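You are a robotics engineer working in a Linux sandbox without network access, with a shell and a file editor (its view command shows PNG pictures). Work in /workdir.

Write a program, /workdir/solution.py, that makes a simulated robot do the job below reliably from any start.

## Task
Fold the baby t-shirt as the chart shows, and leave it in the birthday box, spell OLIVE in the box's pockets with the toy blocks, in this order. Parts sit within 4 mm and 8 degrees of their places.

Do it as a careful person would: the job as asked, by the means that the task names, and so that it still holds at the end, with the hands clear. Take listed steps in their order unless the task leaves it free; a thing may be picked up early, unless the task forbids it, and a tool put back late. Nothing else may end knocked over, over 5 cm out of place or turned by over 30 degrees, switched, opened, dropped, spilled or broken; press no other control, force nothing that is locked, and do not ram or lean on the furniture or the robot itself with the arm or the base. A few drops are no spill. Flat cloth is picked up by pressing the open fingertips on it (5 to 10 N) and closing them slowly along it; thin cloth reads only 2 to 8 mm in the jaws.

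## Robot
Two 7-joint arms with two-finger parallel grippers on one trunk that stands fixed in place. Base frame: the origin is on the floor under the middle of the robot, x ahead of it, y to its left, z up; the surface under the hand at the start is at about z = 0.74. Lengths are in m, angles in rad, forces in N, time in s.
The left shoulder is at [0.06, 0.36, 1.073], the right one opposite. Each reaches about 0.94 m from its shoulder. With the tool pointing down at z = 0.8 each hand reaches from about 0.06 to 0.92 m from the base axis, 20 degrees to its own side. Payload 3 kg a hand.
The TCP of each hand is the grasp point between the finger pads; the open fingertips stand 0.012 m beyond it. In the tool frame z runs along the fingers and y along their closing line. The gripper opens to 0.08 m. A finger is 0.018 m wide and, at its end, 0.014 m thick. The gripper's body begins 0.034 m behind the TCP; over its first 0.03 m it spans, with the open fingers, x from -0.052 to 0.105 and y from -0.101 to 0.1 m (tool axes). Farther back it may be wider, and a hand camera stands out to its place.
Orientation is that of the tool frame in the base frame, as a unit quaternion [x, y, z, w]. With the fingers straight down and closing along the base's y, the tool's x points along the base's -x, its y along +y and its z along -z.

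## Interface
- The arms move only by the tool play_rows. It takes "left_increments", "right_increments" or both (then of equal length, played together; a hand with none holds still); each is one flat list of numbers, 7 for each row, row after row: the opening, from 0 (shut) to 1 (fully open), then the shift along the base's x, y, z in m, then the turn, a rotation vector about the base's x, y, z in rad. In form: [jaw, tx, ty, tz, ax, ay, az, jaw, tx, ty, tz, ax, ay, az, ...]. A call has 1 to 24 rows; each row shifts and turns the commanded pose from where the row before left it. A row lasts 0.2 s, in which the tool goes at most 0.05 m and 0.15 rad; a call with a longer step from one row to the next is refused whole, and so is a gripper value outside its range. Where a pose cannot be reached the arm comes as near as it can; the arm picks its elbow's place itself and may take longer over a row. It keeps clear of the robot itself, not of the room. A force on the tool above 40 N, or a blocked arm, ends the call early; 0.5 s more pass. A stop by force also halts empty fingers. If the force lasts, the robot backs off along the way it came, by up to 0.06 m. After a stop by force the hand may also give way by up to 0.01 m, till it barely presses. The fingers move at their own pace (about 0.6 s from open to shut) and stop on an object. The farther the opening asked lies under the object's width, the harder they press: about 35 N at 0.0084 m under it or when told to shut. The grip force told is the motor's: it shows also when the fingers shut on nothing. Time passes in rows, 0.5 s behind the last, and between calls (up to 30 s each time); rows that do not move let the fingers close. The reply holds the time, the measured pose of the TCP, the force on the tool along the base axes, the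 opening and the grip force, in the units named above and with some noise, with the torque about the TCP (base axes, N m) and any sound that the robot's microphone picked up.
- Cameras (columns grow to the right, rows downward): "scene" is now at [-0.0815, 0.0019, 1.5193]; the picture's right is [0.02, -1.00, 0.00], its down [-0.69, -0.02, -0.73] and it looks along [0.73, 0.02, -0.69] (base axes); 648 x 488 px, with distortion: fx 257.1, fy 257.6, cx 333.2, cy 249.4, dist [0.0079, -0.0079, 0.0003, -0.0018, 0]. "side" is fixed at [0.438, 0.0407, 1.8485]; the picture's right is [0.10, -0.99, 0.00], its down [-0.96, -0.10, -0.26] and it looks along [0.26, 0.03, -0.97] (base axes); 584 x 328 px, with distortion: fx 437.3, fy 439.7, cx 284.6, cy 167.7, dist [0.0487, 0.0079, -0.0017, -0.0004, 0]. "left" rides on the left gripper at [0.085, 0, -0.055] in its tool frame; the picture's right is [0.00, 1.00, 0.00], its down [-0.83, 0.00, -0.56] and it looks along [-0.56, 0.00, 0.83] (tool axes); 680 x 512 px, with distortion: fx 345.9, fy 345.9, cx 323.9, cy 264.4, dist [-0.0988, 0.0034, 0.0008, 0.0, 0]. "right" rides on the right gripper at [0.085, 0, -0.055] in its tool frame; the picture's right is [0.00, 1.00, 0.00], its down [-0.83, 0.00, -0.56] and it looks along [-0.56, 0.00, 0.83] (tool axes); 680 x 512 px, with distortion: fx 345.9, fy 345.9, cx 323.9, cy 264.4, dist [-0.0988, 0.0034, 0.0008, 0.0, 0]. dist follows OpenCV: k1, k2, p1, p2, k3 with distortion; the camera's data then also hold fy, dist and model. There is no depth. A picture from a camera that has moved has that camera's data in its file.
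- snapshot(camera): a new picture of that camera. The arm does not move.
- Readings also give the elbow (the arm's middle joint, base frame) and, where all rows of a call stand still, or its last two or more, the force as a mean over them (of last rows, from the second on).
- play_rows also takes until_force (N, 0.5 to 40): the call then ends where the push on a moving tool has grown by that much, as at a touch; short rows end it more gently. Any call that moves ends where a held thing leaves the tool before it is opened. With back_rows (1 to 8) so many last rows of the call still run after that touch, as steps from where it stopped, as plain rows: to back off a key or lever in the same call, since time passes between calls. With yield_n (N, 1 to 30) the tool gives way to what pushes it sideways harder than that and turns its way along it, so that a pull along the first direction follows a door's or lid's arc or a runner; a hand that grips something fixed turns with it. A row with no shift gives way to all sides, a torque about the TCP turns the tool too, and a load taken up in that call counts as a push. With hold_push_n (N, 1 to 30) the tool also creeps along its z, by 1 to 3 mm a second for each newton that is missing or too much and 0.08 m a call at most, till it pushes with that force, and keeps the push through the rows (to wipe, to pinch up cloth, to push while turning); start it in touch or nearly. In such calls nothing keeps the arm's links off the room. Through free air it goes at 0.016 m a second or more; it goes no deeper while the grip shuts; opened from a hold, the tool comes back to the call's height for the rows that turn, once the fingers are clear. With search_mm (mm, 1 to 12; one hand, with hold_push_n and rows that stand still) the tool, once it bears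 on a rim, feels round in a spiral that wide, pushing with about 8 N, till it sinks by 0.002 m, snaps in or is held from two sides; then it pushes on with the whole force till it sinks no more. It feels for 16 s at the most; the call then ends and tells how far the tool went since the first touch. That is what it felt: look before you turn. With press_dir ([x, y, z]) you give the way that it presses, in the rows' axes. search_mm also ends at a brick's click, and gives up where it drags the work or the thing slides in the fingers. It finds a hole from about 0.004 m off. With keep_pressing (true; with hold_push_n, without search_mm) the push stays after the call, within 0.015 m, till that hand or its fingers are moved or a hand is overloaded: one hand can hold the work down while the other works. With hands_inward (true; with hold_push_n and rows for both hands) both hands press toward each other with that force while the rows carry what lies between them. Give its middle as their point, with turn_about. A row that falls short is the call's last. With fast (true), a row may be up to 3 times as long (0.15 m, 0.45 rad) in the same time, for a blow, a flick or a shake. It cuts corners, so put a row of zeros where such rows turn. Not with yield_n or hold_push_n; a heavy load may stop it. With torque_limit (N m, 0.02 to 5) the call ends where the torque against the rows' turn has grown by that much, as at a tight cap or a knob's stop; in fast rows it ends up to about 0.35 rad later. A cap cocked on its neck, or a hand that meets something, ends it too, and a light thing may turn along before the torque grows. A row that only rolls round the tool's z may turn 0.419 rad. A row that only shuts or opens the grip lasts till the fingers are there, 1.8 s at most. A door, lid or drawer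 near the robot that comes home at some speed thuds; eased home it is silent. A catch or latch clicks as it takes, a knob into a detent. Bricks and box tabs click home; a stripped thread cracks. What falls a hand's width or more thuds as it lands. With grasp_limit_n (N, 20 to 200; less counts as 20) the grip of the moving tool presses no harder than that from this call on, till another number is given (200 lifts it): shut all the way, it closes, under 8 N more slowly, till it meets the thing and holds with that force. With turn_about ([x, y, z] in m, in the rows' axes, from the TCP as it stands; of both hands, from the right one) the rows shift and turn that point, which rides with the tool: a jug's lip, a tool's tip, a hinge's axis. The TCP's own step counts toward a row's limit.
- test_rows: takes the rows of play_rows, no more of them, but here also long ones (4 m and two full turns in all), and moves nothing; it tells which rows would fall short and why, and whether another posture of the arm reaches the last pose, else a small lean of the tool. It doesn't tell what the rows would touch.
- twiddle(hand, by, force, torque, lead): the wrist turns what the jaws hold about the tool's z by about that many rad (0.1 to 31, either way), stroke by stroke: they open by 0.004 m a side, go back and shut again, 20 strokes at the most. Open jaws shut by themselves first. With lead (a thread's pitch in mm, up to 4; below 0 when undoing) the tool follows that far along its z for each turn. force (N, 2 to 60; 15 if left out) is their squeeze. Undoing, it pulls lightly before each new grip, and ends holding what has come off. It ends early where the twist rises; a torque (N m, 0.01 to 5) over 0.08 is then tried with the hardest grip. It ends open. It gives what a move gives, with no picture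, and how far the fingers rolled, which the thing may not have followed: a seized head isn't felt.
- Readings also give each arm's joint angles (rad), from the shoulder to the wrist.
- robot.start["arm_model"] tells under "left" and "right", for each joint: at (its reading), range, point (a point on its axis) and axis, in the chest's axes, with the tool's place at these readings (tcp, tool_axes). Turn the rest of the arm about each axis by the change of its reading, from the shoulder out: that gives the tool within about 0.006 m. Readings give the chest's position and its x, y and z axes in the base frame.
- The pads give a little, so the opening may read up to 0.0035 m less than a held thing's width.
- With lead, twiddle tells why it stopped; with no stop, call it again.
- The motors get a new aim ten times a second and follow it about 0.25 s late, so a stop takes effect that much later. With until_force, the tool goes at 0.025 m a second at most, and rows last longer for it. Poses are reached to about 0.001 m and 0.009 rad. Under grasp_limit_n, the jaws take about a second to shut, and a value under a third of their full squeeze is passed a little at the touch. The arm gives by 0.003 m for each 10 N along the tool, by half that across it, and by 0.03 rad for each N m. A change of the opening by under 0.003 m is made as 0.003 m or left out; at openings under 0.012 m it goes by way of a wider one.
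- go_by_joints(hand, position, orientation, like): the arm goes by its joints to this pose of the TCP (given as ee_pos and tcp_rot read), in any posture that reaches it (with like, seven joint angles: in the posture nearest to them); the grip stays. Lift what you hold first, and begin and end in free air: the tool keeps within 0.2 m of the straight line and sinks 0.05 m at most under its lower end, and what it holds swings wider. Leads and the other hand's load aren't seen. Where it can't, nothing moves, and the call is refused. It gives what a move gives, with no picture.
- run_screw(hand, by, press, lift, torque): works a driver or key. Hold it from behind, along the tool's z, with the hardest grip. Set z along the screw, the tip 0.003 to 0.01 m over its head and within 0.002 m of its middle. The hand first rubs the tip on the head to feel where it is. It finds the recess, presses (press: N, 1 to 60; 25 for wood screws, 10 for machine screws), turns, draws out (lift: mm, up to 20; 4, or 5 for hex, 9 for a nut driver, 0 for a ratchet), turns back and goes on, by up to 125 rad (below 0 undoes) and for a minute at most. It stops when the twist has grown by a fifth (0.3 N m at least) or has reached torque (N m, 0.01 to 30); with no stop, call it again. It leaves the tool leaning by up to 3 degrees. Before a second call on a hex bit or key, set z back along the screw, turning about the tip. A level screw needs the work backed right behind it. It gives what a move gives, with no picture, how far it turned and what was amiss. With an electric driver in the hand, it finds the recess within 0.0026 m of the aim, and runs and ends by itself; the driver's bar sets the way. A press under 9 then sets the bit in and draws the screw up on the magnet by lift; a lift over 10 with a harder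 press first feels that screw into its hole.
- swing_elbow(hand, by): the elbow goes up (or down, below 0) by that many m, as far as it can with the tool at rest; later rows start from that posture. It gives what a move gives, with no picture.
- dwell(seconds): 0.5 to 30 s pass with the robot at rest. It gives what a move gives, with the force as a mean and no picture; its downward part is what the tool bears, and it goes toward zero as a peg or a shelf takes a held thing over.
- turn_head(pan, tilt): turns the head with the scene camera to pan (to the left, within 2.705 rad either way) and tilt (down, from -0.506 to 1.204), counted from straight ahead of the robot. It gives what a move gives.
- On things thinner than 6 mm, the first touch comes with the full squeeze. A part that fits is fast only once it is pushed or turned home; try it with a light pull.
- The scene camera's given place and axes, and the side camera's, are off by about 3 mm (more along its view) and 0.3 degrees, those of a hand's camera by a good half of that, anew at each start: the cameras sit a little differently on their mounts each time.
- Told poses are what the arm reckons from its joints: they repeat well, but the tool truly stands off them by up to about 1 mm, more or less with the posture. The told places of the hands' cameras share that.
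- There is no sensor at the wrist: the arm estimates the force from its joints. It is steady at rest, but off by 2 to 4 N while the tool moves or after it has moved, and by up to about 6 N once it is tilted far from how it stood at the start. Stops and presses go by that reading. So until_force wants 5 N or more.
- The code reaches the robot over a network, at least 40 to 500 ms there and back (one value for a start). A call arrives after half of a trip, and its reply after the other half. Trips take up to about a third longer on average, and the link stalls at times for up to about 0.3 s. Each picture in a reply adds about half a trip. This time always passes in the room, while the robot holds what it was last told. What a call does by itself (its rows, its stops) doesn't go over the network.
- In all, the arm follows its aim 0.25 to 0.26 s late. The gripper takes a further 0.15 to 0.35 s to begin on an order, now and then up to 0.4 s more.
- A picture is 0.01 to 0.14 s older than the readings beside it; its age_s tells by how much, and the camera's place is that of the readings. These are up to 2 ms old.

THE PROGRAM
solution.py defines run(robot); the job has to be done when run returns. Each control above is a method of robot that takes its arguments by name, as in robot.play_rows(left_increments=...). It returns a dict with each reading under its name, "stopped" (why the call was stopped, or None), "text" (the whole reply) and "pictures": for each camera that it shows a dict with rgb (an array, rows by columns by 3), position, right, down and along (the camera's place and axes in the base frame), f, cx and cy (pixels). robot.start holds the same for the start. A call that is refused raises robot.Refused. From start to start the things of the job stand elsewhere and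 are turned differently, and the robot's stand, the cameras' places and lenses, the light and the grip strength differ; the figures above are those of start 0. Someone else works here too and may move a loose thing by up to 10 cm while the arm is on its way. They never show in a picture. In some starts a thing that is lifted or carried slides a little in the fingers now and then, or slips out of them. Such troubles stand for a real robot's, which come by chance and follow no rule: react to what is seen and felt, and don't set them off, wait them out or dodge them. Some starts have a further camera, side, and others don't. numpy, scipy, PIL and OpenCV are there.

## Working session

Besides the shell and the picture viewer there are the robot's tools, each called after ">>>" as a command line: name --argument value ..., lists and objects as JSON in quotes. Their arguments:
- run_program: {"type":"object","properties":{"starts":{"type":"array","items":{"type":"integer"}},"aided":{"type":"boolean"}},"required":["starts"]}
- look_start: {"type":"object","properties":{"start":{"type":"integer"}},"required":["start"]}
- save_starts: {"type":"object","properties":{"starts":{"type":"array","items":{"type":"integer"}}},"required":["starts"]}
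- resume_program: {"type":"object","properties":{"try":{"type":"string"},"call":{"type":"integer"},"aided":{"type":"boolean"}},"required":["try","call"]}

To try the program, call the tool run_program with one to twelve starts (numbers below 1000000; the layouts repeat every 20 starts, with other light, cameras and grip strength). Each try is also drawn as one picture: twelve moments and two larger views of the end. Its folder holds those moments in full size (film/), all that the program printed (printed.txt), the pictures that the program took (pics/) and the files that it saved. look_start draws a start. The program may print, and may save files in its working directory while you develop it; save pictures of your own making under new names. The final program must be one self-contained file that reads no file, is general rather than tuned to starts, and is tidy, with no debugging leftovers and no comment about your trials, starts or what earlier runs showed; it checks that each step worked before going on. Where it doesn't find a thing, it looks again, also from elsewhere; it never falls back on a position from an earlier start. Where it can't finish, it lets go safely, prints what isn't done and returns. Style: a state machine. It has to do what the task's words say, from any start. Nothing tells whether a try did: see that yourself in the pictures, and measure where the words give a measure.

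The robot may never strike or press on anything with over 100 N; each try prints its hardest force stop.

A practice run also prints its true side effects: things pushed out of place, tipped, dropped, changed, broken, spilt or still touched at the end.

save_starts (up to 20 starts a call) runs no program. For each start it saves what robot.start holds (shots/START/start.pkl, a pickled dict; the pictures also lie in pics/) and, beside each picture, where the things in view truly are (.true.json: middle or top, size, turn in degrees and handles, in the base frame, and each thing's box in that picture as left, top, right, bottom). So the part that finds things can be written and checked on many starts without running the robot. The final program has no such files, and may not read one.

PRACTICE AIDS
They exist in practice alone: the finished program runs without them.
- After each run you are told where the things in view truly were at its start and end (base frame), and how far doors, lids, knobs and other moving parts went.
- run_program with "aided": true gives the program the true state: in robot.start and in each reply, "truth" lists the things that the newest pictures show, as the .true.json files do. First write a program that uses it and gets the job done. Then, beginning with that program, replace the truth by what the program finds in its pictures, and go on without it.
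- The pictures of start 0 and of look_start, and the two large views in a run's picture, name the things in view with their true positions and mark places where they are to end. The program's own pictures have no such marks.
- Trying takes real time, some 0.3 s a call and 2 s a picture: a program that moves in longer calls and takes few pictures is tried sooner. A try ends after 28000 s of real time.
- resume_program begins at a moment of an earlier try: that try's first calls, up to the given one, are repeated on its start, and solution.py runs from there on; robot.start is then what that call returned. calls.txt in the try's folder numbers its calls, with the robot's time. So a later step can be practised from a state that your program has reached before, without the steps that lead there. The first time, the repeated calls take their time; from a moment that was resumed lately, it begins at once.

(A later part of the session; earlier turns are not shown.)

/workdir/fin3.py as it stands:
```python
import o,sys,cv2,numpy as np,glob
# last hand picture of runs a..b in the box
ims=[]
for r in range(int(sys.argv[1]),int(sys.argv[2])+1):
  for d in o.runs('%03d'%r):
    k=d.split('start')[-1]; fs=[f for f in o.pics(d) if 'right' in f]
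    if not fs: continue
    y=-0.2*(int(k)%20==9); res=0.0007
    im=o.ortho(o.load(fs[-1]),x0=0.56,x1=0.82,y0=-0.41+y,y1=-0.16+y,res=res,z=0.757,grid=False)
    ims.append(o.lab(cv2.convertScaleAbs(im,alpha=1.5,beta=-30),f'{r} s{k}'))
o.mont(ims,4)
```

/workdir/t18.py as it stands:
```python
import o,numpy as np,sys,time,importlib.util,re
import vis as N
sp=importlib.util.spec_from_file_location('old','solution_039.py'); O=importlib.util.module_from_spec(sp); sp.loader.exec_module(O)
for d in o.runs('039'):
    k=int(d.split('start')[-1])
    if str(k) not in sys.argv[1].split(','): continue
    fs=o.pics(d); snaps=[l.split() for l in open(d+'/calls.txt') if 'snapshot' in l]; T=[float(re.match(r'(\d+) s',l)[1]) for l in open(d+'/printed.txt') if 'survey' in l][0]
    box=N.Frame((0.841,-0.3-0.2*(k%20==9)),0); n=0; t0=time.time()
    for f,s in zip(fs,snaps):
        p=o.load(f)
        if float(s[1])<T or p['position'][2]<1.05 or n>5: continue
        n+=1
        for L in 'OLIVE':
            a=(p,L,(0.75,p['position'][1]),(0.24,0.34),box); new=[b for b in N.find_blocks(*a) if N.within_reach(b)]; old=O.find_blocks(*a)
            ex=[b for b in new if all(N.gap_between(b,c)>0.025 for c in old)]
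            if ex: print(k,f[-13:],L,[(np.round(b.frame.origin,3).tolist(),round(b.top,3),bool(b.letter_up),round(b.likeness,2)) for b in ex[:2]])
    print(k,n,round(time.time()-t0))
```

```bash
cd /workdir && cat src/e_shirt.py
```

```text
# ---------------------------------------------------------------- folding the shirt

WIDTH, LENGTH, TOLERANCE = 0.15, 0.18, 0.01  # the chart's measures
EDGE_BLUR = 0.0015  # an outline reads this much larger than the cloth
ON_CLOTH = 0.7565  # the tool's height when the fingertips touch flat cloth
FIRM_BITE, THIN_BITE = 0.00175, 0.0015  # the least openings that hold hanging cloth and lying cloth
FAR, NEAR = -1, 1  # the spread shirt's sides, seen from the robot
BED = -0.149  # the middle of the shirt's compartment, along the box's u

# The sides are folded in at two stations along the shirt; these pairs hold a value for each station.
SLEEVE_U, HEM_U = -0.1, -0.322
STRIP = np.array([0.1515, 0.136])  # it tapers, so that the hem's half will lie hidden under the collar's half
FAR_LINES = np.array([0.079, 0.07])
NEAR_EXTRA = np.array([0.011, 0.008])  # the cloth that the bend takes up over the far side's layers
SLEEVE_SHIFT = np.array([0.016, 0.0])  # keeps a sleeve below the shoulders

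HEM_GRIPS = np.array([0.052, -0.052])
HEM_GAP = 0.024  # from the collar's tips to where the hem is set down
WIDEST_HALF = 0.08  # what lies farther from the packet's middle is tucked in


def side_by_side(frame, points, z, splay=0.0):
    """Poses at two points of a frame, for the left and the right hand, with the cameras outward."""
    places = dict(zip(HANDS, frame.world(points)))
    along = angle_of(places["left"] - places["right"])
    axis = wrapped(wrapped(frame.angle, along, 90), 90)
    return {h: pose(places[h], z, axis - 90 - 90 * SIDE[h], SIDE[h] * splay * heading(axis)) for h in HANDS}


def levelled(hand, p, most_roll=4.5):
    """The pose within reach, turned as far as is needed for both fingertips to meet the cloth together."""
    p = in_reach(hand, p)
    free = np.degrees(np.arcsin(most_roll / max(np.linalg.norm(p[4:]), most_roll)))
    across = wrapped(p[3] - angle_of(p[4:]), 0, 180)
    return p + [0, 0, 0, np.clip(across, -free, free) - across, 0, 0]


def path_through(stages):
    """Each hand's list of poses, from a list of both hands' poses."""
    return {h: [poses[h] for poses in stages] for h in stages[0]}


class FoldShirt(Machine):
    """Spreads the shirt face down, folds in its sides and its hem, and turns it over into the box."""

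    MOST_STEPS, MOST_TROUBLES = 120, 12

    def __init__(self, arms, room):
        super().__init__(arms, room)
        self.middle, self.axis = room.heap, 96.0
        self.lane = room.heap[1] - (0.05 if room.heap[1] > 0 else 0.03)
        self.picture = None
        self.share_before = 0.0  # how well the shirt lay before it was last laid out
        self.havens = {}  # for each hand that holds cloth, the pose at which it can safely let go
        self.setbacks = Counter()
        self.misses = self.layouts = self.refolds = self.tucks = 0
        self.faults = []

    def rest(self, hand):
        return pose((0.53, self.lane + 0.34 * SIDE[hand]), 0.95, -90 * SIDE[hand])

    def workplace(self, ahead, aside, angle):
        """A frame near the lane, moved toward the middle of the robot so that both hands reach it."""
        return Frame((self.room.edge + ahead, self.lane + aside + np.clip(0.03 - self.lane, 0, 0.07)), angle)

    def on_table(self, place):
        return np.array([max(place[0], self.room.edge + 0.008), place[1]])

    # -- looking

    def look(self, z):
        """The shirt's outline, seen from above by the camera of the nearer hand."""
        hand, other = HANDS if self.middle[1] > -0.04 else HANDS[::-1]
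        yaw = -90 * SIDE[hand] if abs(self.axis - 90) < 45 else 0
        self.arms.rise(HANDS, 0.82)
        self.arms.move({hand: [camera_pose(self.middle - 0.09 * heading(yaw), 1.18, yaw, 12)],
                        other: [self.rest(other)]}, jaw={hand: 1.0})
        self.picture = self.arms.picture(hand)
        outline = shirt_outline(self.picture, self.middle, z)
        if outline is None:
            self.room.look_round(0.0)
            self.middle = self.room.heap
            raise Trouble("the shirt was not in view")
        return outline

    def look_flat(self, template=SHIRT_EDGE):
        """The spread shirt's frame, its outline in that frame, and the share of its edge that lies as it should."""
        outline = self.look(0.744)
        frame, share = fit_shirt(outline, self.room.edge, template, (self.axis - 6, self.axis + 6))
        if share < 0.55:
            other = fit_shirt(outline, self.room.edge, template, self.axis + np.arange(45, 360, 45))
            frame, share = other if other[1] > share + 0.15 else (frame, share)
        self.axis = frame.angle
        print("    flat", frame.origin, frame.angle, share, "far", np.array([-frame.local(outline)[np.abs(frame.local(outline)[:, 0] - u) < 0.004, 1].min(initial=0) for u in (-0.05, -0.1, -0.15, -0.2, -0.26, -0.32)]))  # dbg
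        return frame, frame.local(outline), share

    def look_band(self, z, trim):
        """The folded shirt's frame, with u toward the collar, and its outline in that frame."""
        outline = self.look(z)
        frame = fit_band(outline, self.axis, trim)
        self.axis, self.middle = frame.angle, frame.origin
        print("    band", frame.origin, frame.angle, "length", np.ptp(frame.local(outline)[:, 0]), "widths", widths_of(frame.local(outline)))  # dbg
        return frame, frame.local(outline)

    # -- handling cloth

    def come_down(self, poses, opening):
        """Lowers hands to their poses, clear of each other; a hand with no pose goes to rest."""
        above = {h: at_height(p, 0.85) for h, p in poses.items()}
        if len(poses) == 2:
            between = poses["left"][:2] - poses["right"][:2]
            for h in HANDS:
                above[h][:2] += SIDE[h] * max(0.0, 0.2 - np.linalg.norm(between)) / 2 * unit(between)
        paths = {h: [self.rest(h)] * 5 for h in HANDS}
        paths.update({h: [above[h]] + [raised(p, z) for z in (0.045, 0.03, 0.015, 0)] for h, p in poses.items()})
        self.arms.move(paths, jaw={h: opening for h in poses}, exact=False)
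        if any(np.linalg.norm(self.arms.pose(h)[:3] - poses[h][:3]) > 0.02 for h in poses):
            self.arms.move({h: paths[h][1:] for h in poses}, exact=False)

    def close_on_cloth(self, hands, opening, force):
        """Shuts the fingers along the cloth; jaws that stay weak under the push are eased off and shut again."""
        self.arms.set_jaws(hands, opening, 0.0, hold_push_n=force)
        weak = [h for h in hands if self.arms.grip(h) < 12]
        if weak:
            ajar = {h: self.arms.width(h) / FULL_OPENING + 0.08 for h in weak}
            self.arms.play({h: [[0, 0, 0, 0.003, 0, 0, 0], [ajar[h]] + [0] * 6, [0] * 7] for h in weak})
        print("    pinch", {h: (self.arms.pose(h), self.arms.width(h), self.arms.grip(h)) for h in hands})  # dbg

    def holds_cloth(self, hand):
        return self.arms.width(hand) > 0.0008

    def pinch(self, poses, inward, bite=THIN_BITE, opening=0.3, force=4):
        """Presses the open fingertips on the cloth and shuts them; too thin a bite is taken again, farther inward."""
        poses = {h: levelled(h, p) for h, p in poses.items()}
        opening += 0.07 * (self.misses % 3)
        self.havens = {}
        self.come_down(poses, opening)
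        self.close_on_cloth(poses, opening, force)
        for again in (1, 2):
            thin = [h for h in poses if self.arms.width(h) < bite]
            if thin:
                self.arms.set_jaws(thin, opening)
                inside = {h: poses[h] + [*(again * 0.004 * unit(inward[h])), 0, 0, 0, 0] for h in thin}
                self.arms.move({h: [raised(poses[h], 0.02), raised(p, 0.02), p] for h, p in inside.items()},
                               exact=False)
                self.close_on_cloth(thin, opening, force)
        self.misses = 0 if all(map(self.holds_cloth, poses)) else self.misses + 1
        if self.misses:
            raise Trouble("a pinch missed the cloth")
        if max(map(self.arms.width, poses)) > 0.022:
            raise Trouble("there is something hard in the jaws")
        self.havens = {h: raised(p, 0.008) for h, p in poses.items()}

    def release(self, hands, wipe=(0, 0), opening=0.25):
        """Opens, brushes the cloth flat in the way of wipe, and rises."""
        self.arms.play({h: [[opening] + [0] * 6] + [[opening, *np.divide(wipe, 2), 0.002, 0, 0, 0]] * 2
                        + [[opening, 0, 0, dz, 0, 0, 0] for dz in (0.01, 0.03, 0.04)] for h in hands})
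        self.havens = {}

    def turn_over(self, goals, steps=8):
        """Carries the pinched edge through an arc to its goals, as one turns a page."""
        paths = {h: [] for h in goals}
        for h, goal in goals.items():
            start = self.arms.pose(h)
            radius = np.linalg.norm(goal[:2] - start[:2]) / 2
            for part in np.arange(1, steps + 1) / steps:
                slack = 1 - 0.2 * np.sin(np.pi * part)
                p = start + part * (goal - start)
                p[:2] = (start[:2] + goal[:2] + (start[:2] - goal[:2]) * slack * np.cos(np.pi * part)) / 2
                paths[h].append(raised(p, radius * slack * np.sin(np.pi * part)))
        self.arms.move(paths, step=0.035, exact=False)

    def slide(self, stages, opening, force):
        """Presses on the cloth at the first poses and slides it through the others."""
        self.come_down(stages[0], opening)
        self.arms.set_jaws(stages[0], opening, opening, hold_push_n=force)
        level = [{h: at_height(p, self.arms.pose(h)[2]) for h, p in poses.items()} for poses in stages[1:]]
        self.arms.move(path_through(level), step=0.025, hold_push_n=force)
        self.arms.rise(stages[0], 0.83)

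    def lay_out(self, grips, apart, slant=0.055):
        """Takes the shirt by two corners, lets it hang, and draws it over the table's edge."""
        self.pinch(grips, {h: self.middle - grips[h][:2] for h in HANDS}, FIRM_BITE)
        edge, (shoulder_x, shoulder_y, _) = self.room.edge, SHOULDER["left"]
        reach = shoulder_x + np.sqrt(0.81 ** 2 - (shoulder_y - self.lane - apart / 2) ** 2)
        short = max(0.0, edge + 0.31 - reach)
        ends = {"left": 0.31 - short, "right": 0.31 - slant - 0.4 * short}
        ways = {"left": [(0.04, 1.13), (-0.07, 1.1), (-0.07, 0.87), (0.02, 0.785)],
                "right": [(0.04, 1.06), (-0.07, 1.03), (-0.07, 0.8), (-0.05, 0.785)]}
        yaws = {h: grips[h][3] for h in HANDS}
        paths = {h: [pose((edge + x, self.lane + apart / 2 * SIDE[h]), z, yaws[h])
                     for x, z in ways[h] + [(ends[h] - 0.025, 0.775), (ends[h], 0.762)]] for h in HANDS}
        left, right = grips["left"], grips["right"]
        x, y = min(edge + 0.14, right[0] + 0.02), max(left[1] + 0.013 * (left[1] - right[1] < 0.22), self.lane + 0.03)
        lifted = {"left": pose((x, y), 0.9 + 0.04 * (right[0] > left[0] + 0.06), yaws["left"]),
                  "right": pose((x, min(max(right[1], y - apart), y - 0.22)), 0.9, yaws["right"])}
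        self.havens = {h: pose((edge + 0.28, self.lane + 0.11 * SIDE[h]), 0.768, yaws[h]) for h in HANDS}
        self.middle, self.axis = np.array([edge + 0.15, self.lane]), 96.0
        self.arms.move({h: [lifted[h]] + paths[h][:2] for h in HANDS})
        self.arms.move({h: paths[h][2:] for h in HANDS}, exact=False)
        self.release(HANDS)
        self.layouts += 1

    def lay_lengthwise(self, hand, toward):
        """Lets the shirt hang from one hand and lays it down, with the held corner toward the left or the right."""
        ends = [np.array([self.room.edge + x, self.lane + y * SIDE[hand]]) for x, y in ((0.07, -0.14), (0.27, 0.17))]
        tail, head = ends if toward == hand else ends[::-1]
        way = [(-0.03, 1.22), (0.0, 1.15), (0.25, 1.11), (0.95, 0.8), (1.0, 0.768)]
        poses = [pose(tail + part * (head - tail), z, -90 * SIDE[hand]) for part, z in way]
        self.middle, self.axis, self.layouts = (tail + head) / 2, 96.0, 0
        other, now = HANDS[hand == "left"], self.arms.pose(hand)
        self.havens = {hand: poses[-1]}
        self.arms.move({hand: [pose(now, 1.22, now[3])], other: [self.rest(other)]}, jaw={other: 0.5}, exact=False)
        self.arms.go(hand, *poses, step=0.035, exact=False)
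        self.release([hand])

    def inside(self, corner, by):
        """A place on the table, a little inward from a corner of the shirt."""
        return self.on_table(corner + by * unit(self.middle - corner))

    def free_corner(self, outline, direction):
        """The outline's farthest point in a direction that lies on the table, clear of the box's walls."""
        near_box = 0.03 - cKDTree(self.room.box.world(BOX_EDGE)).query(outline)[0]
        hindrance = np.maximum(near_box, self.room.edge + 0.02 - outline[:, 0]).clip(0)
        return outline[np.argmax(outline @ direction - 10 * hindrance)]

    def sides_at_hand(self, outline):
        """Grips at a sleeve's tip and the hem's corner below it. The far edge is left out: it was held last."""
        sides = []
        for fit, tip, hem in find_sides(outline):
            facing_box = 140 < angle_of(tip - hem) < 172
            near = min(tip[0], hem[0]) < self.middle[0]
            if fit > (0.55 if facing_box else 0.75) and near and not over_box(self.room.box, hem):
                sides.append((self.inside(tip, 0.014), self.inside(hem, 0.014)))
        return sides

    def near_sleeve_hangs(self, frame):
        return frame.world([SLEEVE_U, NEAR * 0.195])[0] < self.room.edge

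    def pull_onto_table(self, frame, spots, z):
        """Presses on two spots of the spread shirt and slides it until its near sleeve lies on the table."""
        goal = Frame((self.room.edge + 0.218, frame.origin[1]), 92)
        self.slide([side_by_side(frame.toward(goal, part), spots, z) for part in (0, 0.5, 1)], 0.1, 6)
        self.middle, self.axis = goal.world([-0.17, 0.03]), goal.angle

    def fold_side(self, frame, points, side, lines):
        """Folds one side in along a line so far from the middle; tells whether there was cloth to fold."""
        stations = np.array([SLEEVE_U, HEM_U])
        reaches = np.array([reach_at(points, u, side) for u in stations]) - 0.008
        while frame.world([SLEEVE_U, side * reaches[0]])[0] < self.room.edge + 0.008:
            reaches[0] -= 0.002
        print("    side", reaches, lines)  # dbg
        if (reaches < lines + 0.012).any():
            return False
        grips = side_by_side(frame, np.stack([stations, side * reaches], -1), ON_CLOTH)
        self.pinch(grips, dict.fromkeys(HANDS, -side * frame.v))
        reaches = np.array([side * frame.local(self.arms.pose(h)[:2])[1] for h in HANDS])
        goals = np.stack([stations - SLEEVE_SHIFT, side * (2 * lines - reaches)], -1)
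        self.turn_over(side_by_side(frame, goals, 0.766))
        self.release(HANDS, -side * 0.01 * frame.v)
        return True

    def recover(self, state):
        """Lays cloth that is still held down where it is safe, and lets go of it."""
< truncated lines 265-277 >
...ck)
            return self.untangle if stuck else state
        checks = {self.turn_strip: self.check_strip, self.turn_packet: self.check}
        return self.spread if lifting else checks.get(state, state)

    # -- states: spreading

    def open_heap(self):
        """Pulls the heap open by the two corners that point toward the robot."""
        outline = self.look(0.748)
        self.room.edge = table_edge(self.picture, self.middle[1]) or self.room.edge
        left, right = extreme(outline, (-1, 1)) + (0.003, -0.011), extreme(outline, (0.3, -1)) + (0.006, 0.017)
        if left[1] - right[1] < 0.12 or outline[:, 0].min() < self.room.edge + 0.01:
            return self.untangle
        self.lay_out({"left": pose(left, ON_CLOTH, -90, (0, 10)), "right": pose(right, ON_CLOTH, 90, (0, -10))}, 0.28)
        return self.spread

    def untangle(self):
        """Lays the shirt out by a sleeve and the hem's corner below it, or else hangs it by one corner."""
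        outline = self.look(0.746)
        self.middle = middle_of(outline)
        sides = self.sides_at_hand(outline) if self.setbacks[self.untangle] % 3 < 2 else []
        print("    sides", sides[:2])  # dbg
        for tip, hem in sides:
            if 50 < angle_of(tip - hem) < 172 and max(distance_from("left", tip), distance_from("right", hem)) < 0.84:
                self.lay_out({"left": pose(tip, ON_CLOTH, -90, (0, 12)), "right": pose(hem, ON_CLOTH, 90)},
                             min(np.linalg.norm(tip - hem), 0.27))
                return self.spread
        in_box = over_box(self.room.box, self.middle)
        free = self.free_corner(outline, (-0.3, 1) if in_box else (-1, 0.6))
        corner = sides[0][1] if sides else self.inside(free, 0.014)
        hand = "right" if distance_from("right", corner) < 0.8 else "left"
        grip = pose(corner, ON_CLOTH + 0.005 * in_box, -90 * SIDE[hand])
        self.pinch({hand: grip}, {hand: self.middle - corner}, FIRM_BITE)
        self.lay_lengthwise(hand, "left" if in_box else "right")
        return self.open_wide

    def open_wide(self):
        """Lays the shirt out by the corner that it hung from and by the corner that hung lowest."""
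        outline = self.look(0.746)
        self.middle = middle_of(outline)
        along = max((heading(a) for a in range(40, 141, 5)), key=lambda d: np.ptp(outline @ d))
        ends = {h: self.inside(extreme(outline, SIDE[h] * along), 0.016) for h in HANDS}
        apart = np.linalg.norm(ends["left"] - ends["right"])
        print("    ends", ends, apart)  # dbg
        if apart > 0.27 and not over_box(self.room.box, ends["right"], 0.015):
            self.lay_out({h: pose(ends[h], ON_CLOTH, -90 * SIDE[h]) for h in HANDS}, min(apart, 0.39), slant=0.035)
        return self.untangle

    def tangled(self, frame, share):
        """Whether laying the shirt out from its near side is of no use."""
        return share < 0.2 or abs(frame.angle - 95) > 28 or (self.layouts > 4 and share < 0.6)

    def spread(self):
        """Folds in the far side if the shirt lies flat and face down; else has it laid out anew."""
        frame, points, share = self.look_flat()
        if self.tangled(frame, share):
            return self.untangle
        hem = np.linalg.norm(extreme(points, (-1, FAR)) - extreme(points, (-1, NEAR)))
        face_up = print_middle(self.picture, frame.world(points), 0.746) is not None
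        slack = np.clip(self.layouts - 3, 0, 6)
        print("    hem", hem, share, face_up)  # dbg
        flat = min(share, self.share_before + 0.1) > 0.95 - 0.012 * slack and hem > 0.232 - 0.002 * slack
        self.share_before = 0.0
        if flat and not face_up and self.fold_side(frame, points, FAR, FAR_LINES):
            return self.draw_in
        if self.near_sleeve_hangs(frame):
            self.pull_onto_table(frame, [[-0.08, -0.085 + 0.05 * (self.lane < -0.05)], [-0.27, -0.075]], 0.76)
        return self.turn_shirt

    def turn_shirt(self):
        """Lays the shirt out from its near side, which turns it over and lets the far side hang out smooth."""
        frame, points, share = self.look_flat()
        if self.tangled(frame, share):
            return self.untangle
        if self.near_sleeve_hangs(frame):
            self.pull_onto_table(frame, [[-0.08, -0.035], [-0.27, -0.055]], 0.76)
            return self.turn_shirt
        upright = Frame(frame.origin, np.clip(frame.angle, 84, 110))
        points = upright.local(frame.world(points))
        sleeve, hem = upright.world([extreme(points, (0.5, NEAR)) + (-0.012, -0.008),
                                     extreme(points, (-1, 0.7 * NEAR)) + (0.009, -0.006)])
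        if sleeve[1] - hem[1] < 0.15:
            return self.untangle
        self.lay_out({"left": pose(self.on_table(sleeve), ON_CLOTH, -90),
                      "right": pose(self.on_table(hem), ON_CLOTH, 90)}, 0.27)
        self.share_before = share
        return self.spread

    # -- states: folding

    def draw_in(self):
        """Slides the shirt onto the table until its near sleeve can be taken, and then folds in its near side."""
        frame, points, share = self.look_flat(SHIRT_EDGE[SHIRT_EDGE[:, 1] > -0.055])
        if share < 0.5:
            return self.refold("the shirt is rumpled")
        folds = np.array([reach_at(points, u, FAR) for u in (SLEEVE_U, HEM_U)])
        if self.near_sleeve_hangs(frame):
            spots = [[u, FAR * (min(reach_at(points, u, FAR), 0.1) - 0.018)] for u in (-0.08, -0.27)]
            self.pull_onto_table(frame, spots, 0.763)
            return self.draw_in
        halves = STRIP / 2
        if (np.abs(folds - halves) > np.array([0.012, 0.016]) + 0.003 * self.refolds).any() or share < 0.8:
            return self.refold("the far side is not folded along its line")
        if not self.fold_side(frame, points, NEAR, halves + np.clip(halves - folds, -0.007, 0.008) + NEAR_EXTRA):
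            return self.refold("the near side is not spread out")
        self.middle, self.axis = frame.world([-0.17, 0]), frame.angle
        return self.check_strip

    def refold(self, why):
        print(f"    Folding anew: {why}.")
        self.refolds, self.layouts = self.refolds + 1, 0
        return self.turn_shirt

    def check_strip(self):
        """Has the shirt folded anew unless the strip is as wide as it should be, with the collar in its middle."""
        _, points = self.look_band(0.748, (0.02, 0.04))
        widths, slack = widths_of(points), 0.002 * self.refolds
        print("    neck", neck_of(points))  # dbg
        if abs(widths[:4].max() - WIDTH) > 0.006 + slack or abs(widths[-1] - STRIP[1]) > 0.011 + slack:
            return self.refold("the strip is not as wide as it should be")
        if np.ptp(points[:, 0]) < SHIRT_LENGTH - 0.008 - slack:
            return self.refold("the strip is rumpled")
        if abs(neck_of(points)[1]) > 0.01 + slack:
            return self.refold("the collar is not in the middle")
        return self.turn_strip

    def turn_strip(self):
        """Turns the strip until the two hands can take its hem side by side, and then folds the hem up."""
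        frame, points = self.look_band(0.748, (0.02, 0.04))
        goal = self.workplace(0.2, -0.027, 24 + 30 * self.lane)
        collar = points[:, 0].max()
        grips = np.array([[end_at(points, v, -1) + 0.009, v] for v in HEM_GRIPS])
        if abs(frame.angle - goal.angle) > 10 or frame.world(grips)[:, 0].min() < self.room.edge + 0.02:
            spots = [[0.09, 0.012], [-0.125, -0.012]]
            self.slide([side_by_side(frame.toward(goal, part), spots, 0.764) for part in np.linspace(0, 1, 7)], 0.75, 5)
            self.middle, self.axis = goal.origin, goal.angle
            return self.turn_strip
        self.pinch(side_by_side(frame, grips, 0.758, 11), dict.fromkeys(HANDS, frame.u))
        held = np.mean([self.arms.pose(h)[:2] for h in HANDS], axis=0)
        grips[:, 0] = [frame.local(self.arms.pose(h)[:2])[0] for h in HANDS]
        self.arms.move(path_through([side_by_side(frame, grips - (0.09, 0), 0.768, 14)]), step=0.025, exact=False)
        frame = Frame(frame.origin + np.mean([self.arms.pose(h)[:2] for h in HANDS], axis=0) - held, frame.angle)
        self.turn_over(side_by_side(frame, [[collar - HEM_GAP, v] for v in HEM_GRIPS], 0.772, 11), steps=10)
        self.release(HANDS, 0.012 * frame.u)
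        self.middle = frame.world([collar - LENGTH / 2, 0])
        return self.turn_packet

    def turn_packet(self):
        """Slides the packet beside the box with its collar toward it, and then turns it over into the box."""
        frame, points = self.look_band(0.755, (0.02, 0.05))
        if np.ptp(points[:, 0]) > 0.9 * SHIRT_LENGTH:
            return self.turn_strip
        self.room.look_at_box()
        box = self.room.box
        goal = Frame(box.world([BED, BOX_SIDE + 0.034 + LENGTH / 2]), box.angle - 90)
        turn = wrapped(goal.angle - frame.angle)
        if abs(turn) > 12 or np.linalg.norm(goal.origin - frame.origin) > 0.025:
            yaw = wrapped(frame.angle + turn / 2, easy_yaw("right", goal.origin), 180) - turn / 2
            self.slide([{"right": pose(frame.toward(goal, part).origin, 0.772, yaw + part * turn)}
                        for part in np.linspace(0, 1, 9)], 0.95, 6)
            self.middle, self.axis = goal.origin, goal.angle
            return self.turn_packet
        self.roll_into_box(frame, points)
        return self.smooth

    def roll_into_box(self, frame, points):
        """Draws the packet's fold low over its collar and the rim. It must not hang, or its sides come undone."""
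        box = self.room.box
        fold = end_at(points, 0, -1) + 0.01
        start = Frame(frame.world([fold, 0]), frame.angle)
        end = Frame(box.world([BED, 0.012 - LENGTH / 2]), box.angle - 90)
        way = np.linalg.norm(end.origin - start.origin)

        def at(gone, z):
            place = start.toward(end, gone / way)
            return pose(place.origin, z, wrapped(place.angle + 90), 10 * min(1, gone / 0.2) * place.u)

        self.pinch({"right": at(0, 0.766)}, {"right": frame.u}, bite=0.003, opening=0.43, force=8)
        self.havens, self.middle, self.axis = {"right": at(way, 0.768)}, box.world([BED, 0]), box.angle + 90
        arc = [(0.01, 0.784), (0.045, 0.808), (0.11, 0.82), (0.22, 0.82),
               (way - 0.1, 0.802), (way - 0.04, 0.776), (way, 0.768)]
        self.arms.go("right", *(at(gone, z) for gone, z in arc), step=0.03, exact=False)
        self.release(["right"], 0.006 * end.u, 0.28)

    def look_in_box(self):
        """The shirt's frame and its outline in that frame; None, None if it does not lie in the box."""
        self.arms.rise(HANDS, 0.84)
        self.arms.go("left", self.rest("left"))
        self.picture = self.room.look_at_box()
        outline = shirt_outline(self.picture, self.middle, 0.756)
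        if outline is None:
            return None, None
        self.middle = middle_of(outline)
        if np.abs(self.room.box.local(outline) - (BED, 0)).max() > BOX_SIDE:
            return None, None
        frame = fit_band(outline, self.axis, (0.02, 0.04))
        print("    final", frame.origin, frame.angle, "length", np.ptp(frame.local(outline)[:, 0]), "widths", widths_of(frame.local(outline)), np.ptp(frame.local(outline)[:, 1]))  # dbg
        return frame, frame.local(outline)

    def smooth(self):
        """Pats the packet flat. The jaws come to rest above it, so that they gather no pleat."""
        frame, points = self.look_in_box()
        for from_fold, opening in ((0.018, 1.0), (0.018, 0.3), (0.06, 1.0)) if frame else ():
            spot = pose(frame.world([points[:, 0].min() + from_fold, 0]), 0.772, wrapped(frame.angle, 70, 180))
            self.arms.go("right", raised(spot, 0.04), jaw=opening)
            self.arms.set_jaws(["right"], opening)
            self.arms.go("right", spot)
            self.arms.set_jaws(["right"], opening, opening, opening, hold_push_n=8)
            self.arms.rise(["right"], 0.81)
        self.tucks = 0
        return self.check

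    def tuck_in(self, frame, points, side):
        """Pushes what sticks out on one side back, with the fingertips close above the box's floor."""
        reach = (side * points[:, 1]).max()
        out = points[side * points[:, 1] > max(reach - 0.006, WIDTH / 2), 0]
        box, u = self.room.box, np.clip(np.median(out), points[:, 0].min() + 0.03, points[:, 0].max() - 0.05)
        opening = np.clip((np.ptp(out) - 0.03) / FULL_OPENING, 0.1, 0.6)
        start = box.local(frame.world([u, side * (reach + 0.016)]))
        start = box.world([np.clip(start[0], BED - 0.103, BED + 0.103), start[1]])
        end, yaw = frame.world([u, side * (WIDEST_HALF - 0.001)]), wrapped(frame.angle + 90, 0, 180)
        start, end = (pose(place, BOX_FLOOR + 0.014, yaw) for place in (start, end))
        print("    tuck", side, reach, u, opening)  # dbg
        self.arms.go("right", raised(start, 0.06), raised(start, 0.03), jaw=opening)
        self.arms.go("right", start, end, raised(start + 0.6 * (end - start), 0.01), raised(start, 0.06), step=0.008)

    def faults_of(self, band, points):
        """How the packet differs from the chart."""
        length, width = np.ptp(points[:, 0]), np.median(widths_of(points))
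        print(f"    The packet is {width * 100:.1f} cm wide and {length * 100:.1f} cm long.")
        tests = {"its length is off": abs(length - EDGE_BLUR - LENGTH) > TOLERANCE,
                 "it is too narrow": width - EDGE_BLUR < WIDTH - TOLERANCE,
                 "it is too wide": np.ptp(points[:, 1]) - EDGE_BLUR > WIDTH + TOLERANCE,
                 "its collar is not in the middle": abs(neck_of(points)[1]) > 0.015,
                 "its front does not show": print_middle(self.picture, band.world(points), 0.77) is None}
        return [fault for fault, found in tests.items() if found]

    def check(self):
        """Measures the shirt in the box, tucks in what sticks out, and has it folded anew if it is not right."""
        band, points = self.look_in_box()
        if band:
            neck, u = neck_of(points), points[:, 0].min() + 0.025
            foot = np.array([u, (reach_at(points, u, 1) - reach_at(points, u, -1)) / 2])
            print("    neck", neck)  # dbg
            frame = Frame(band.world(foot), band.angle + angle_of(neck - foot))
            square = frame.local(band.world(points))
            side = max((1, -1), key=lambda s: (s * square[:, 1]).max())
            if (side * square[:, 1]).max() > WIDEST_HALF and self.tucks < 2:
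                self.tucks += 1
                self.tuck_in(frame, square, side)
                return self.check
        self.faults = self.faults_of(band, points) if band else ["it does not lie in the box"]
        if self.faults and self.steps_left() > self.MOST_STEPS / 2:
            print(f"    Starting over: {', '.join(self.faults)}.")
            return self.untangle
        return None
```

```bash
cd /workdir && for d in runs/039_start*; do echo "== $d"; awk '/survey/{f=1} f' $d/printed.txt | tr '\n' ' ' | sed -E 's/[0-9]+ s: //g; s/choose //g' | cut -c1-900; echo; done; cat o.py; cat fake4.py | head -80
```

```text
== runs/039_start32
survey fetch insert fetch insert fetch insert fetch insert fetch insert survey Done. 

== runs/039_start33
survey fetch insert fetch insert fetch     stopped in row 2 (left hand): the held thing left the tool; the commanded pose is now the measured one survey     [0.93 0.12 0.76] is out of the left hand's reach survey fetch insert fetch insert survey Not done: the I is not in its pocket. 

== runs/039_start34
survey fetch insert fetch insert fetch fetch insert insert insert fetch     stopped in row 7 (left hand): the held thing left the tool; the commanded pose is now the measured one survey fetch insert survey Done. 

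== runs/039_start35
survey fetch     stopped in row 4 (left hand): the held thing left the tool; the commanded pose is now the measured one survey fetch roll survey insert fetch insert fetch insert insert fetch insert fetch insert survey Done. 

== runs/039_start36
survey fetch insert fetch insert fetch insert fetch insert fetch insert survey Done. 

== runs/039_start37
survey fetch insert fetch insert     the block does not sit in its pocket survey fetch insert fetch insert     the jaws did not shut on a block survey insert fetch insert survey Done. 

== runs/039_start38
survey fetch insert     stopped in row 6 (right hand): the held thing left the tool; the commanded pose is now the measured one survey insert fetch insert fetch     stopped in row 2 (left hand): the held thing left the tool; the commanded pose is now the measured one survey fetch insert fetch insert insert fetch insert survey Done. 

== runs/039_start39
survey fetch insert fetch insert fetch insert fetch insert fetch insert survey Done. 

== runs/039_start40
survey fetch insert fetch insert fetch insert     stopped in row 2 (right hand): the held thing left the tool; the commanded pose is now the measured one survey roll survey insert fetch     stopped in row 9 (left hand): the held thing left the tool; the commanded pose is now the measured one survey fetch insert fetch insert survey Done. 

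== runs/039_start44
survey fetch insert fetch insert fetch insert fetch     stopped in row 9 (left hand): the held thing left the tool; the commanded pose is now the measured one survey fetch roll     stopped in row 20 (right hand): the force on the tool passed its limit at 40 N (the readings are from after the stop); the commanded pose is now the measured one survey roll survey roll survey fetch insert fetch insert survey Done. 

== runs/039_start50
survey fetch insert fetch insert fetch insert insert fetch insert fetch insert survey Done. 

== runs/039_start89
survey fetch insert insert     stopped in row 12 (right hand): the held thing left the tool; the commanded pose is now the measured one survey insert fetch insert insert     stopped in row 6 (right hand): the held thing left the tool; the commanded pose is now the measured one survey fetch roll survey insert fetch insert survey Done. 

import cv2,numpy as np,sys,glob,os,json
def load(f):
    c=json.load(open(f[:-4]+'.json')); c={k:(np.array(v) if isinstance(v,list) else v) for k,v in c.items()}
    c['rgb']=cv2.imread(f)[:,:,::-1].copy(); return c
def project(c,P):
    d=P-c['position']; z=d@c['along']; z=np.maximum(z,1e-3); x=d@c['right']/z; y=d@c['down']/z
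    k1,k2,p1,p2,k3=c['dist']; r2=np.minimum(x*x+y*y,2.5); g=1+k1*r2+k2*r2*r2
    return np.stack([c['cx']+c['f']*(x*g+2*p1*x*y+p2*(r2+2*x*x)),c['cy']+c['fy']*(y*g+p1*(r2+2*y*y)+2*p2*x*y)],-1)
def ortho(c,x0=0.48,x1=0.98,y0=-0.22,y1=0.3,res=0.001,z=0.744,grid=True):
    X,Y=np.meshgrid(np.arange(x1,x0,-res),np.arange(y1,y0,-res),indexing='ij')
    uv=project(c,np.stack([X,Y,np.full_like(X,z)],-1)).astype(np.float32)
    im=cv2.remap(c['rgb'][:,:,::-1],uv[...,0],uv[...,1],cv2.INTER_CUBIC)
    if grid:
        for x in np.arange(np.ceil(x0*20)/20,x1,0.05):
            for y in np.arange(np.ceil(y0*20)/20,y1,0.05):
                cv2.circle(im,(int(round((y1-y)/res)),int(round((x1-x)/res))),1,(0,0,255),-1)
        for x in np.arange(np.ceil(x0*10)/10,x1,0.1): cv2.putText(im,f'{x:.1f}',(0,int((x1-x)/res)+4),0,0.4,(0,0,255),1)
        for y in np.arange(np.ceil(y0*10)/10,y1,0.1): cv2.putText(im,f'{y:.1f}',(int((y1-y)/res)-10,im.shape[0]-4),0,0.4,(0,0,255),1)
    return im
def mont(ims,cols,out='v/a.png',sc=1):
    H=max(i.shape[0] for i in ims);W=max(i.shape[1] for i in ims)
    o=np.zeros((H*((len(ims)+cols-1)//cols),W*cols,3),np.uint8)
    for k,i in enumerate(ims): o[k//cols*H:k//cols*H+i.shape[0],k%cols*W:k%cols*W+i.shape[1]]=i
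    cv2.imwrite(out,cv2.resize(o,None,fx=sc,fy=sc,interpolation=cv2.INTER_AREA if sc<1 else cv2.INTER_CUBIC))
def lab(im,t):
    cv2.putText(im,t,(30,16),0,0.55,(0,0,0),3);cv2.putText(im,t,(30,16),0,0.55,(0,255,255),1);return im
def runs(n): return sorted(glob.glob(f'runs/{n}_*'),key=lambda d:int(''.join(ch for ch in d.split('start')[-1] if ch.isdigit()) or 0))
def pics(d,pat='*'): return [f for f in sorted(glob.glob(f'{d}/pics/{pat}.png'),key=lambda f:int(os.path.basename(f).split('_')[0])) if '/000_' not in f]
def view(f,mode):
    c=load(f)
    if mode=='o': im=ortho(c,**({'y0':-0.42,'y1':0.1} if f.split('/')[1].endswith('start9') else {}))
    else:
        im=c['rgb'][:,:,::-1].copy()
        if 'left' in f or 'right' in f: im=cv2.resize(cv2.rotate(im,cv2.ROTATE_180),(520,392),interpolation=cv2.INTER_AREA)
        elif 'scene' in f:
            u,v=project(c,np.array([0.68,0.04,0.92])).astype(int); w=int(c['f']*0.4)
            im=cv2.resize(im[max(v-w,0):v+w,max(u-w,0):u+w],(500,500),interpolation=cv2.INTER_CUBIC)
    return lab(im,f.split('/')[1].split('_')[-1]+' '+os.path.basename(f)[:-4])
if __name__=='__main__':
    # o.py run cols scale spec...   spec = pattern:index:mode
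    ims=[]
    for d in runs(sys.argv[1]) if not os.path.isdir(sys.argv[1]) else [sys.argv[1]]:
        for sp in sys.argv[4:]:
            pat,idx,mode=sp.split(':'); fs=pics(d,'*'+pat)
            if idx!='a':
                try: fs=[fs[int(idx)]]
                except IndexError: ims.append(np.zeros((10,10,3),np.uint8)); continue
            ims+=[view(f,mode) for f in fs]
    mont(ims,int(sys.argv[2]),sc=float(sys.argv[3]))
"""dry run of the whole job with scripted sight"""
import sys,pickle,json,glob,numpy as np,o
from scipy.spatial.transform import Rotation as Rot
import solution as S
VERB=len(sys.argv)>2
class Fake:
    class Refused(Exception): pass
    def __init__(s,k):
        global W
        W=s; s.start=pickle.load(open(f'shots/{k}/start.pkl','rb')); s.st=dict(s.start); s.st['stopped']=None; s.st['text']=''
        f=glob.glob(f'/workdir/shots/{k}/pics/*scene*.true.json'); t=json.load(open(f[0])); t=t if isinstance(t,list) else t.get('things',t)
        C=dict(zip(('red','orange','green','blue','purple'),'OLIVE'))
        s.B={C[x['name'].split()[0]]:[np.array(x['centre']),Rot.from_euler('z',x['yaw']+90,degrees=True)] for x in t if 'block' in x['name']}
        s.held={}; s.box=S.Frame((0.841,-0.3-0.2*(k%20==9)),0); s.n=0
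    def play_rows(s,left_increments=None,right_increments=None,**kw):
        for h,rows in (('left',left_increments),('right',right_increments)):
            if not rows: continue
            rows=np.array(rows).reshape(-1,7); assert len(rows)<=24
            p=np.array(s.st[h+'_ee_pos']); q=Rot.from_quat(s.st[h+'_tcp_rot'])
            for r in rows:
                assert 0<=r[0]<=1 and np.linalg.norm(r[1:4])<=0.05 and np.linalg.norm(r[4:])<=0.15,(h,r)
                if r[0]==0 and h not in s.held:
                    for L,(c,R) in s.B.items():
                        if np.linalg.norm(c-p)<0.025: s.held[h]=(L,q.inv().apply(c-p),q.inv()*R)
                if r[0]>0.4 and h in s.held:
                    L=s.held.pop(h)[0]; c,R=s.B[L]; M=R.as_matrix(); i=np.argmax(np.abs(M[2])); up=M[:,i]*np.sign(M[2,i]); ax=np.cross(up,[0,0,1])
                    s.B[L]=[np.array([*c[:2],0.778 if S.over_box(s.box,c[:2]) else 0.756]),Rot.from_rotvec(S.unit(ax)*np.arcsin(np.linalg.norm(ax)))*R]
                p=p+r[1:4]; q=Rot.from_rotvec(r[4:])*q
                if h in s.held: L,d,R=s.held[h]; s.B[L]=[p+q.apply(d),q*R]
            s.st[h+'_ee_pos']=p.round(4).tolist(); s.st[h+'_tcp_rot']=q.as_quat().tolist(); s.st[h+'_width']=0.031 if h in s.held else max(0.003,r[0]*0.08); s.st[h+'_grip_force']=30 if r[0]==0 else 0
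        s.st["time_s"]+=0.5+0.2*len(left_increments or right_increments)/7
        a=S.Arms.__new__(S.Arms); a.reading=s.st
        for h in S.HANDS:
            if S.wrist_twist(h,a.pose(h),a.pose(h)[3])>150: S.print('TWIST',h,a.pose(h))
        if VERB: S.print('         ',f"{s.st['time_s']:.1f}",a.pose('left').round(3),a.pose('right').round(3),kw or '')
        return dict(s.st)
    def dwell(s,seconds): return dict(s.st)
    def snapshot(s,camera): return {'pictures':{camera:o.load('runs/002_start0/pics/007_left.png') if camera=='left' and s.n==0 else dict(o.load('runs/013_start5/pics/085_right.png'),position=np.array(s.st[camera+'_ee_pos']))}}
def block(L):
    c,R=W.B[L]; M=R.as_matrix(); up=M[2,2]>0.9; a=M[:,0] if abs(M[2,0])<0.5 else M[:,1]
    return S.Block(L,S.Frame(c[:2],S.angle_of(a)),S.ON_TABLE if c[2]<0.76 else S.IN_POCKET,up,0.9)
S.mount_error=lambda p:np.zeros(3)
S.find_blocks=lambda pic,L,near,half,box: [block(L)] if (np.abs(W.B[L][0][:2]-near)<half).all() else []
S.find_box=lambda *a:W.box
S.fit_pockets=lambda *a:(W.box,0.3)
S.match_top=lambda pic,g,top,L,slack:block(L)
S.refine_top=lambda pic,b:b
S.shows_letter=lambda pic,b,out: W.B[b.letter][1].apply([0,0,1])[:2]@S.heading(out)>0.9
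def poly(fr,c): c=np.array(c,float); return fr.world(S.along_polygon(np.vstack([c,c[:1]]),0.001))
H=S.SHIRT_HALF; real=S.shirt_outline; init=S.FoldShirt.__init__
def ini(self,*a):
    init(self,*a); W.job=self
S.FoldShirt.__init__=ini
def outline(pic,near,z,*a):
    if a: return real(pic,near,z,*a)
    j=W.job; v=j.visits; l=j.lane; W.n+=1
    if not v['spread']: return real(pic,(0.77,0.1),0.748)+(0,l-0.045)
    if not v['draw_in']:
        far=H*[1,-1]
        if v['spread']<2: far=far.copy(); far[-2,1]=-0.09
        j.room.edge=0.52
        return poly(S.Frame((0.62,l+0.18),100) if v['spread']>v['turn_shirt'] else S.Frame((0.735,l+0.18),92),np.vstack([H,far[::-1]]))
    if not v['check_strip']:
        fr=S.Frame((0.62,l+0.18),100) if v['draw_in']==1 else S.Frame((0.728,l+0.18),92)
        return poly(fr,np.vstack([H,[[-0.34,-0.073],[-0.022,-0.075],[0,-0.042]]]))
    if not v['turn_packet']: return poly(S.Frame(j.middle,j.axis),[[0.17,0.042],[0.148,0.075],[-0.17,0.068],[-0.17,-0.068],[0.148,-0.075],[0.17,-0.042]])
    return poly(S.Frame(j.middle,j.axis),[[0.09,0.042],[0.07,0.075+0.012*(v['check']==1)],[-0.09,0.075],[-0.09,-0.075],[0.07,-0.075],[0.09,-0.042]])
S.shirt_outline=outline
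S.table_edge=lambda *a:0.52
S.print_middle=lambda p,ol,z: S.middle_of(ol) if W.job.visits['spread']==2 or W.job.visits['check'] else None
for k in eval(sys.argv[1]): S.run(Fake(k))
```

```bash
cd /workdir && (timeout 500 python3 t18.py 32,33,34,35 > /tmp/t18a.txt 2>&1 & timeout 500 python3 t18.py 36,37,38,44 > /tmp/t18b.txt 2>&1; wait); cat /tmp/t18a.txt /tmp/t18b.txt; python3 fin3.py 39 39
```

```text
32 4 27
33 /293_left.png I [([0.718, 0.533], 0.772, False, 0.83), ([0.718, 0.534], 0.772, False, 0.84)]
33 6 28
34 6 33
35 6 26
36 3 22
37 6 29
38 6 31
44 6 24
```

View /workdir/v/a.png

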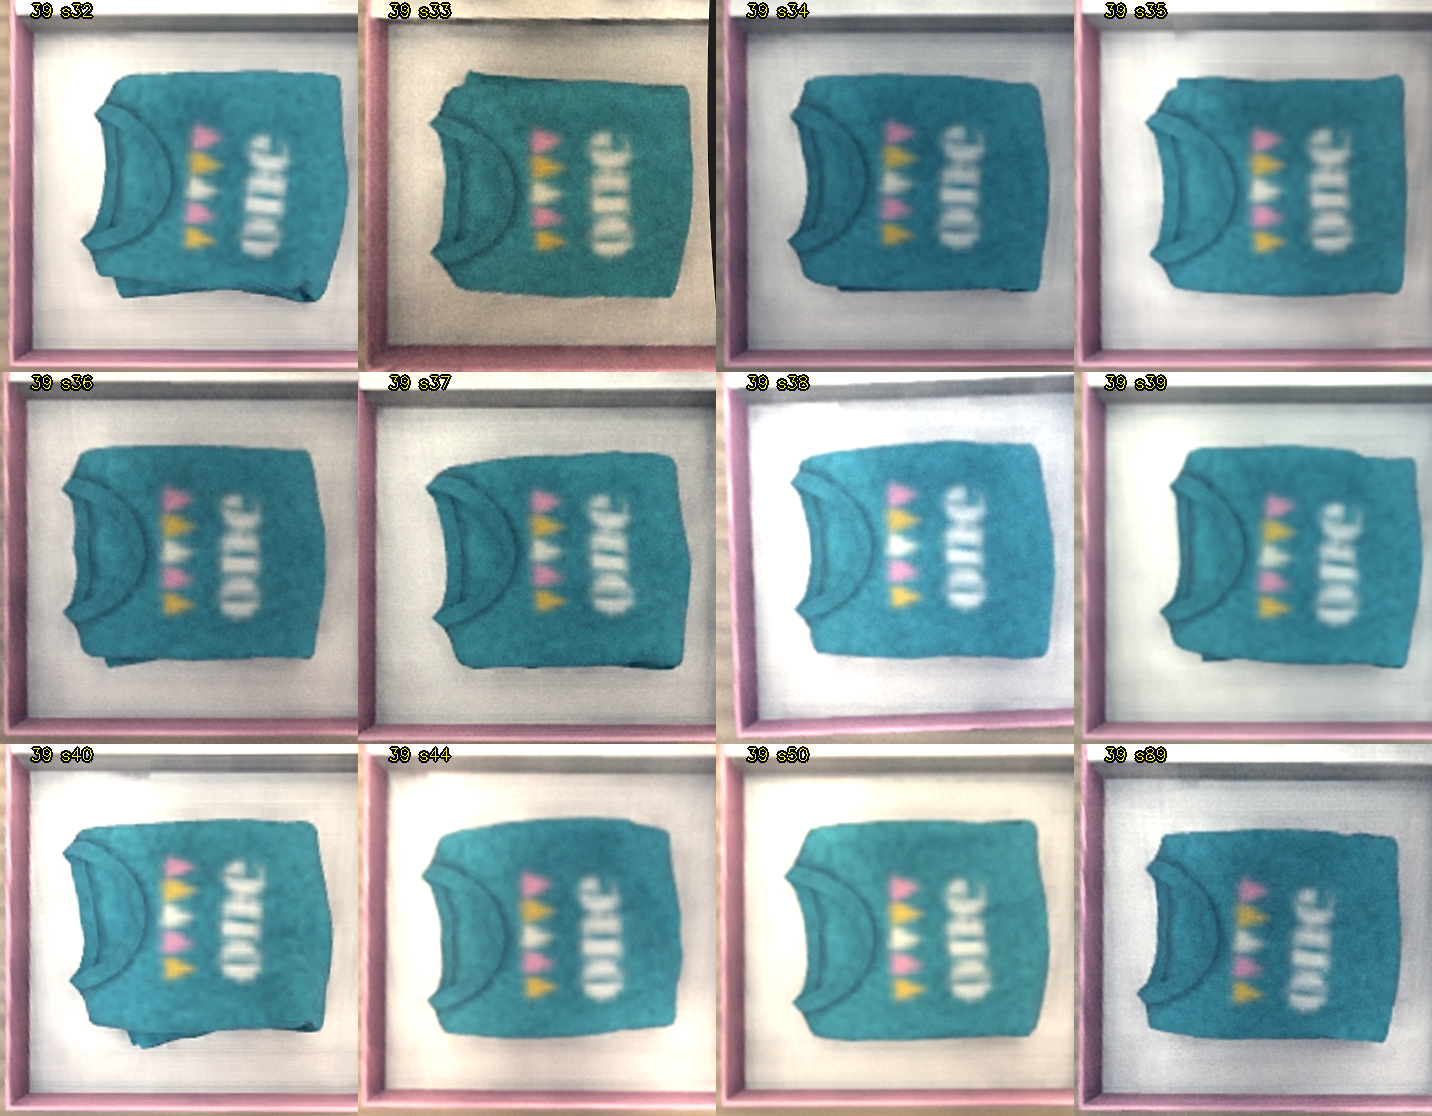

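```bash
cd /workdir && python3 fake4.py "[1]" | tail -30
```

```text
114 s: turn_packet
132 s: turn_packet
146 s: smooth
161 s: check
171 s: check
    The packet is 15.0 cm wide and 18.0 cm long.
174 s: survey
179 s: choose
179 s: fetch
190 s: choose
190 s: insert
204 s: choose
204 s: fetch
216 s: choose
216 s: insert
231 s: choose
231 s: fetch
245 s: choose
245 s: insert
263 s: choose
263 s: fetch
275 s: choose
275 s: insert
290 s: choose
290 s: fetch
302 s: choose
302 s: insert
318 s: choose
318 s: survey
Done.
```

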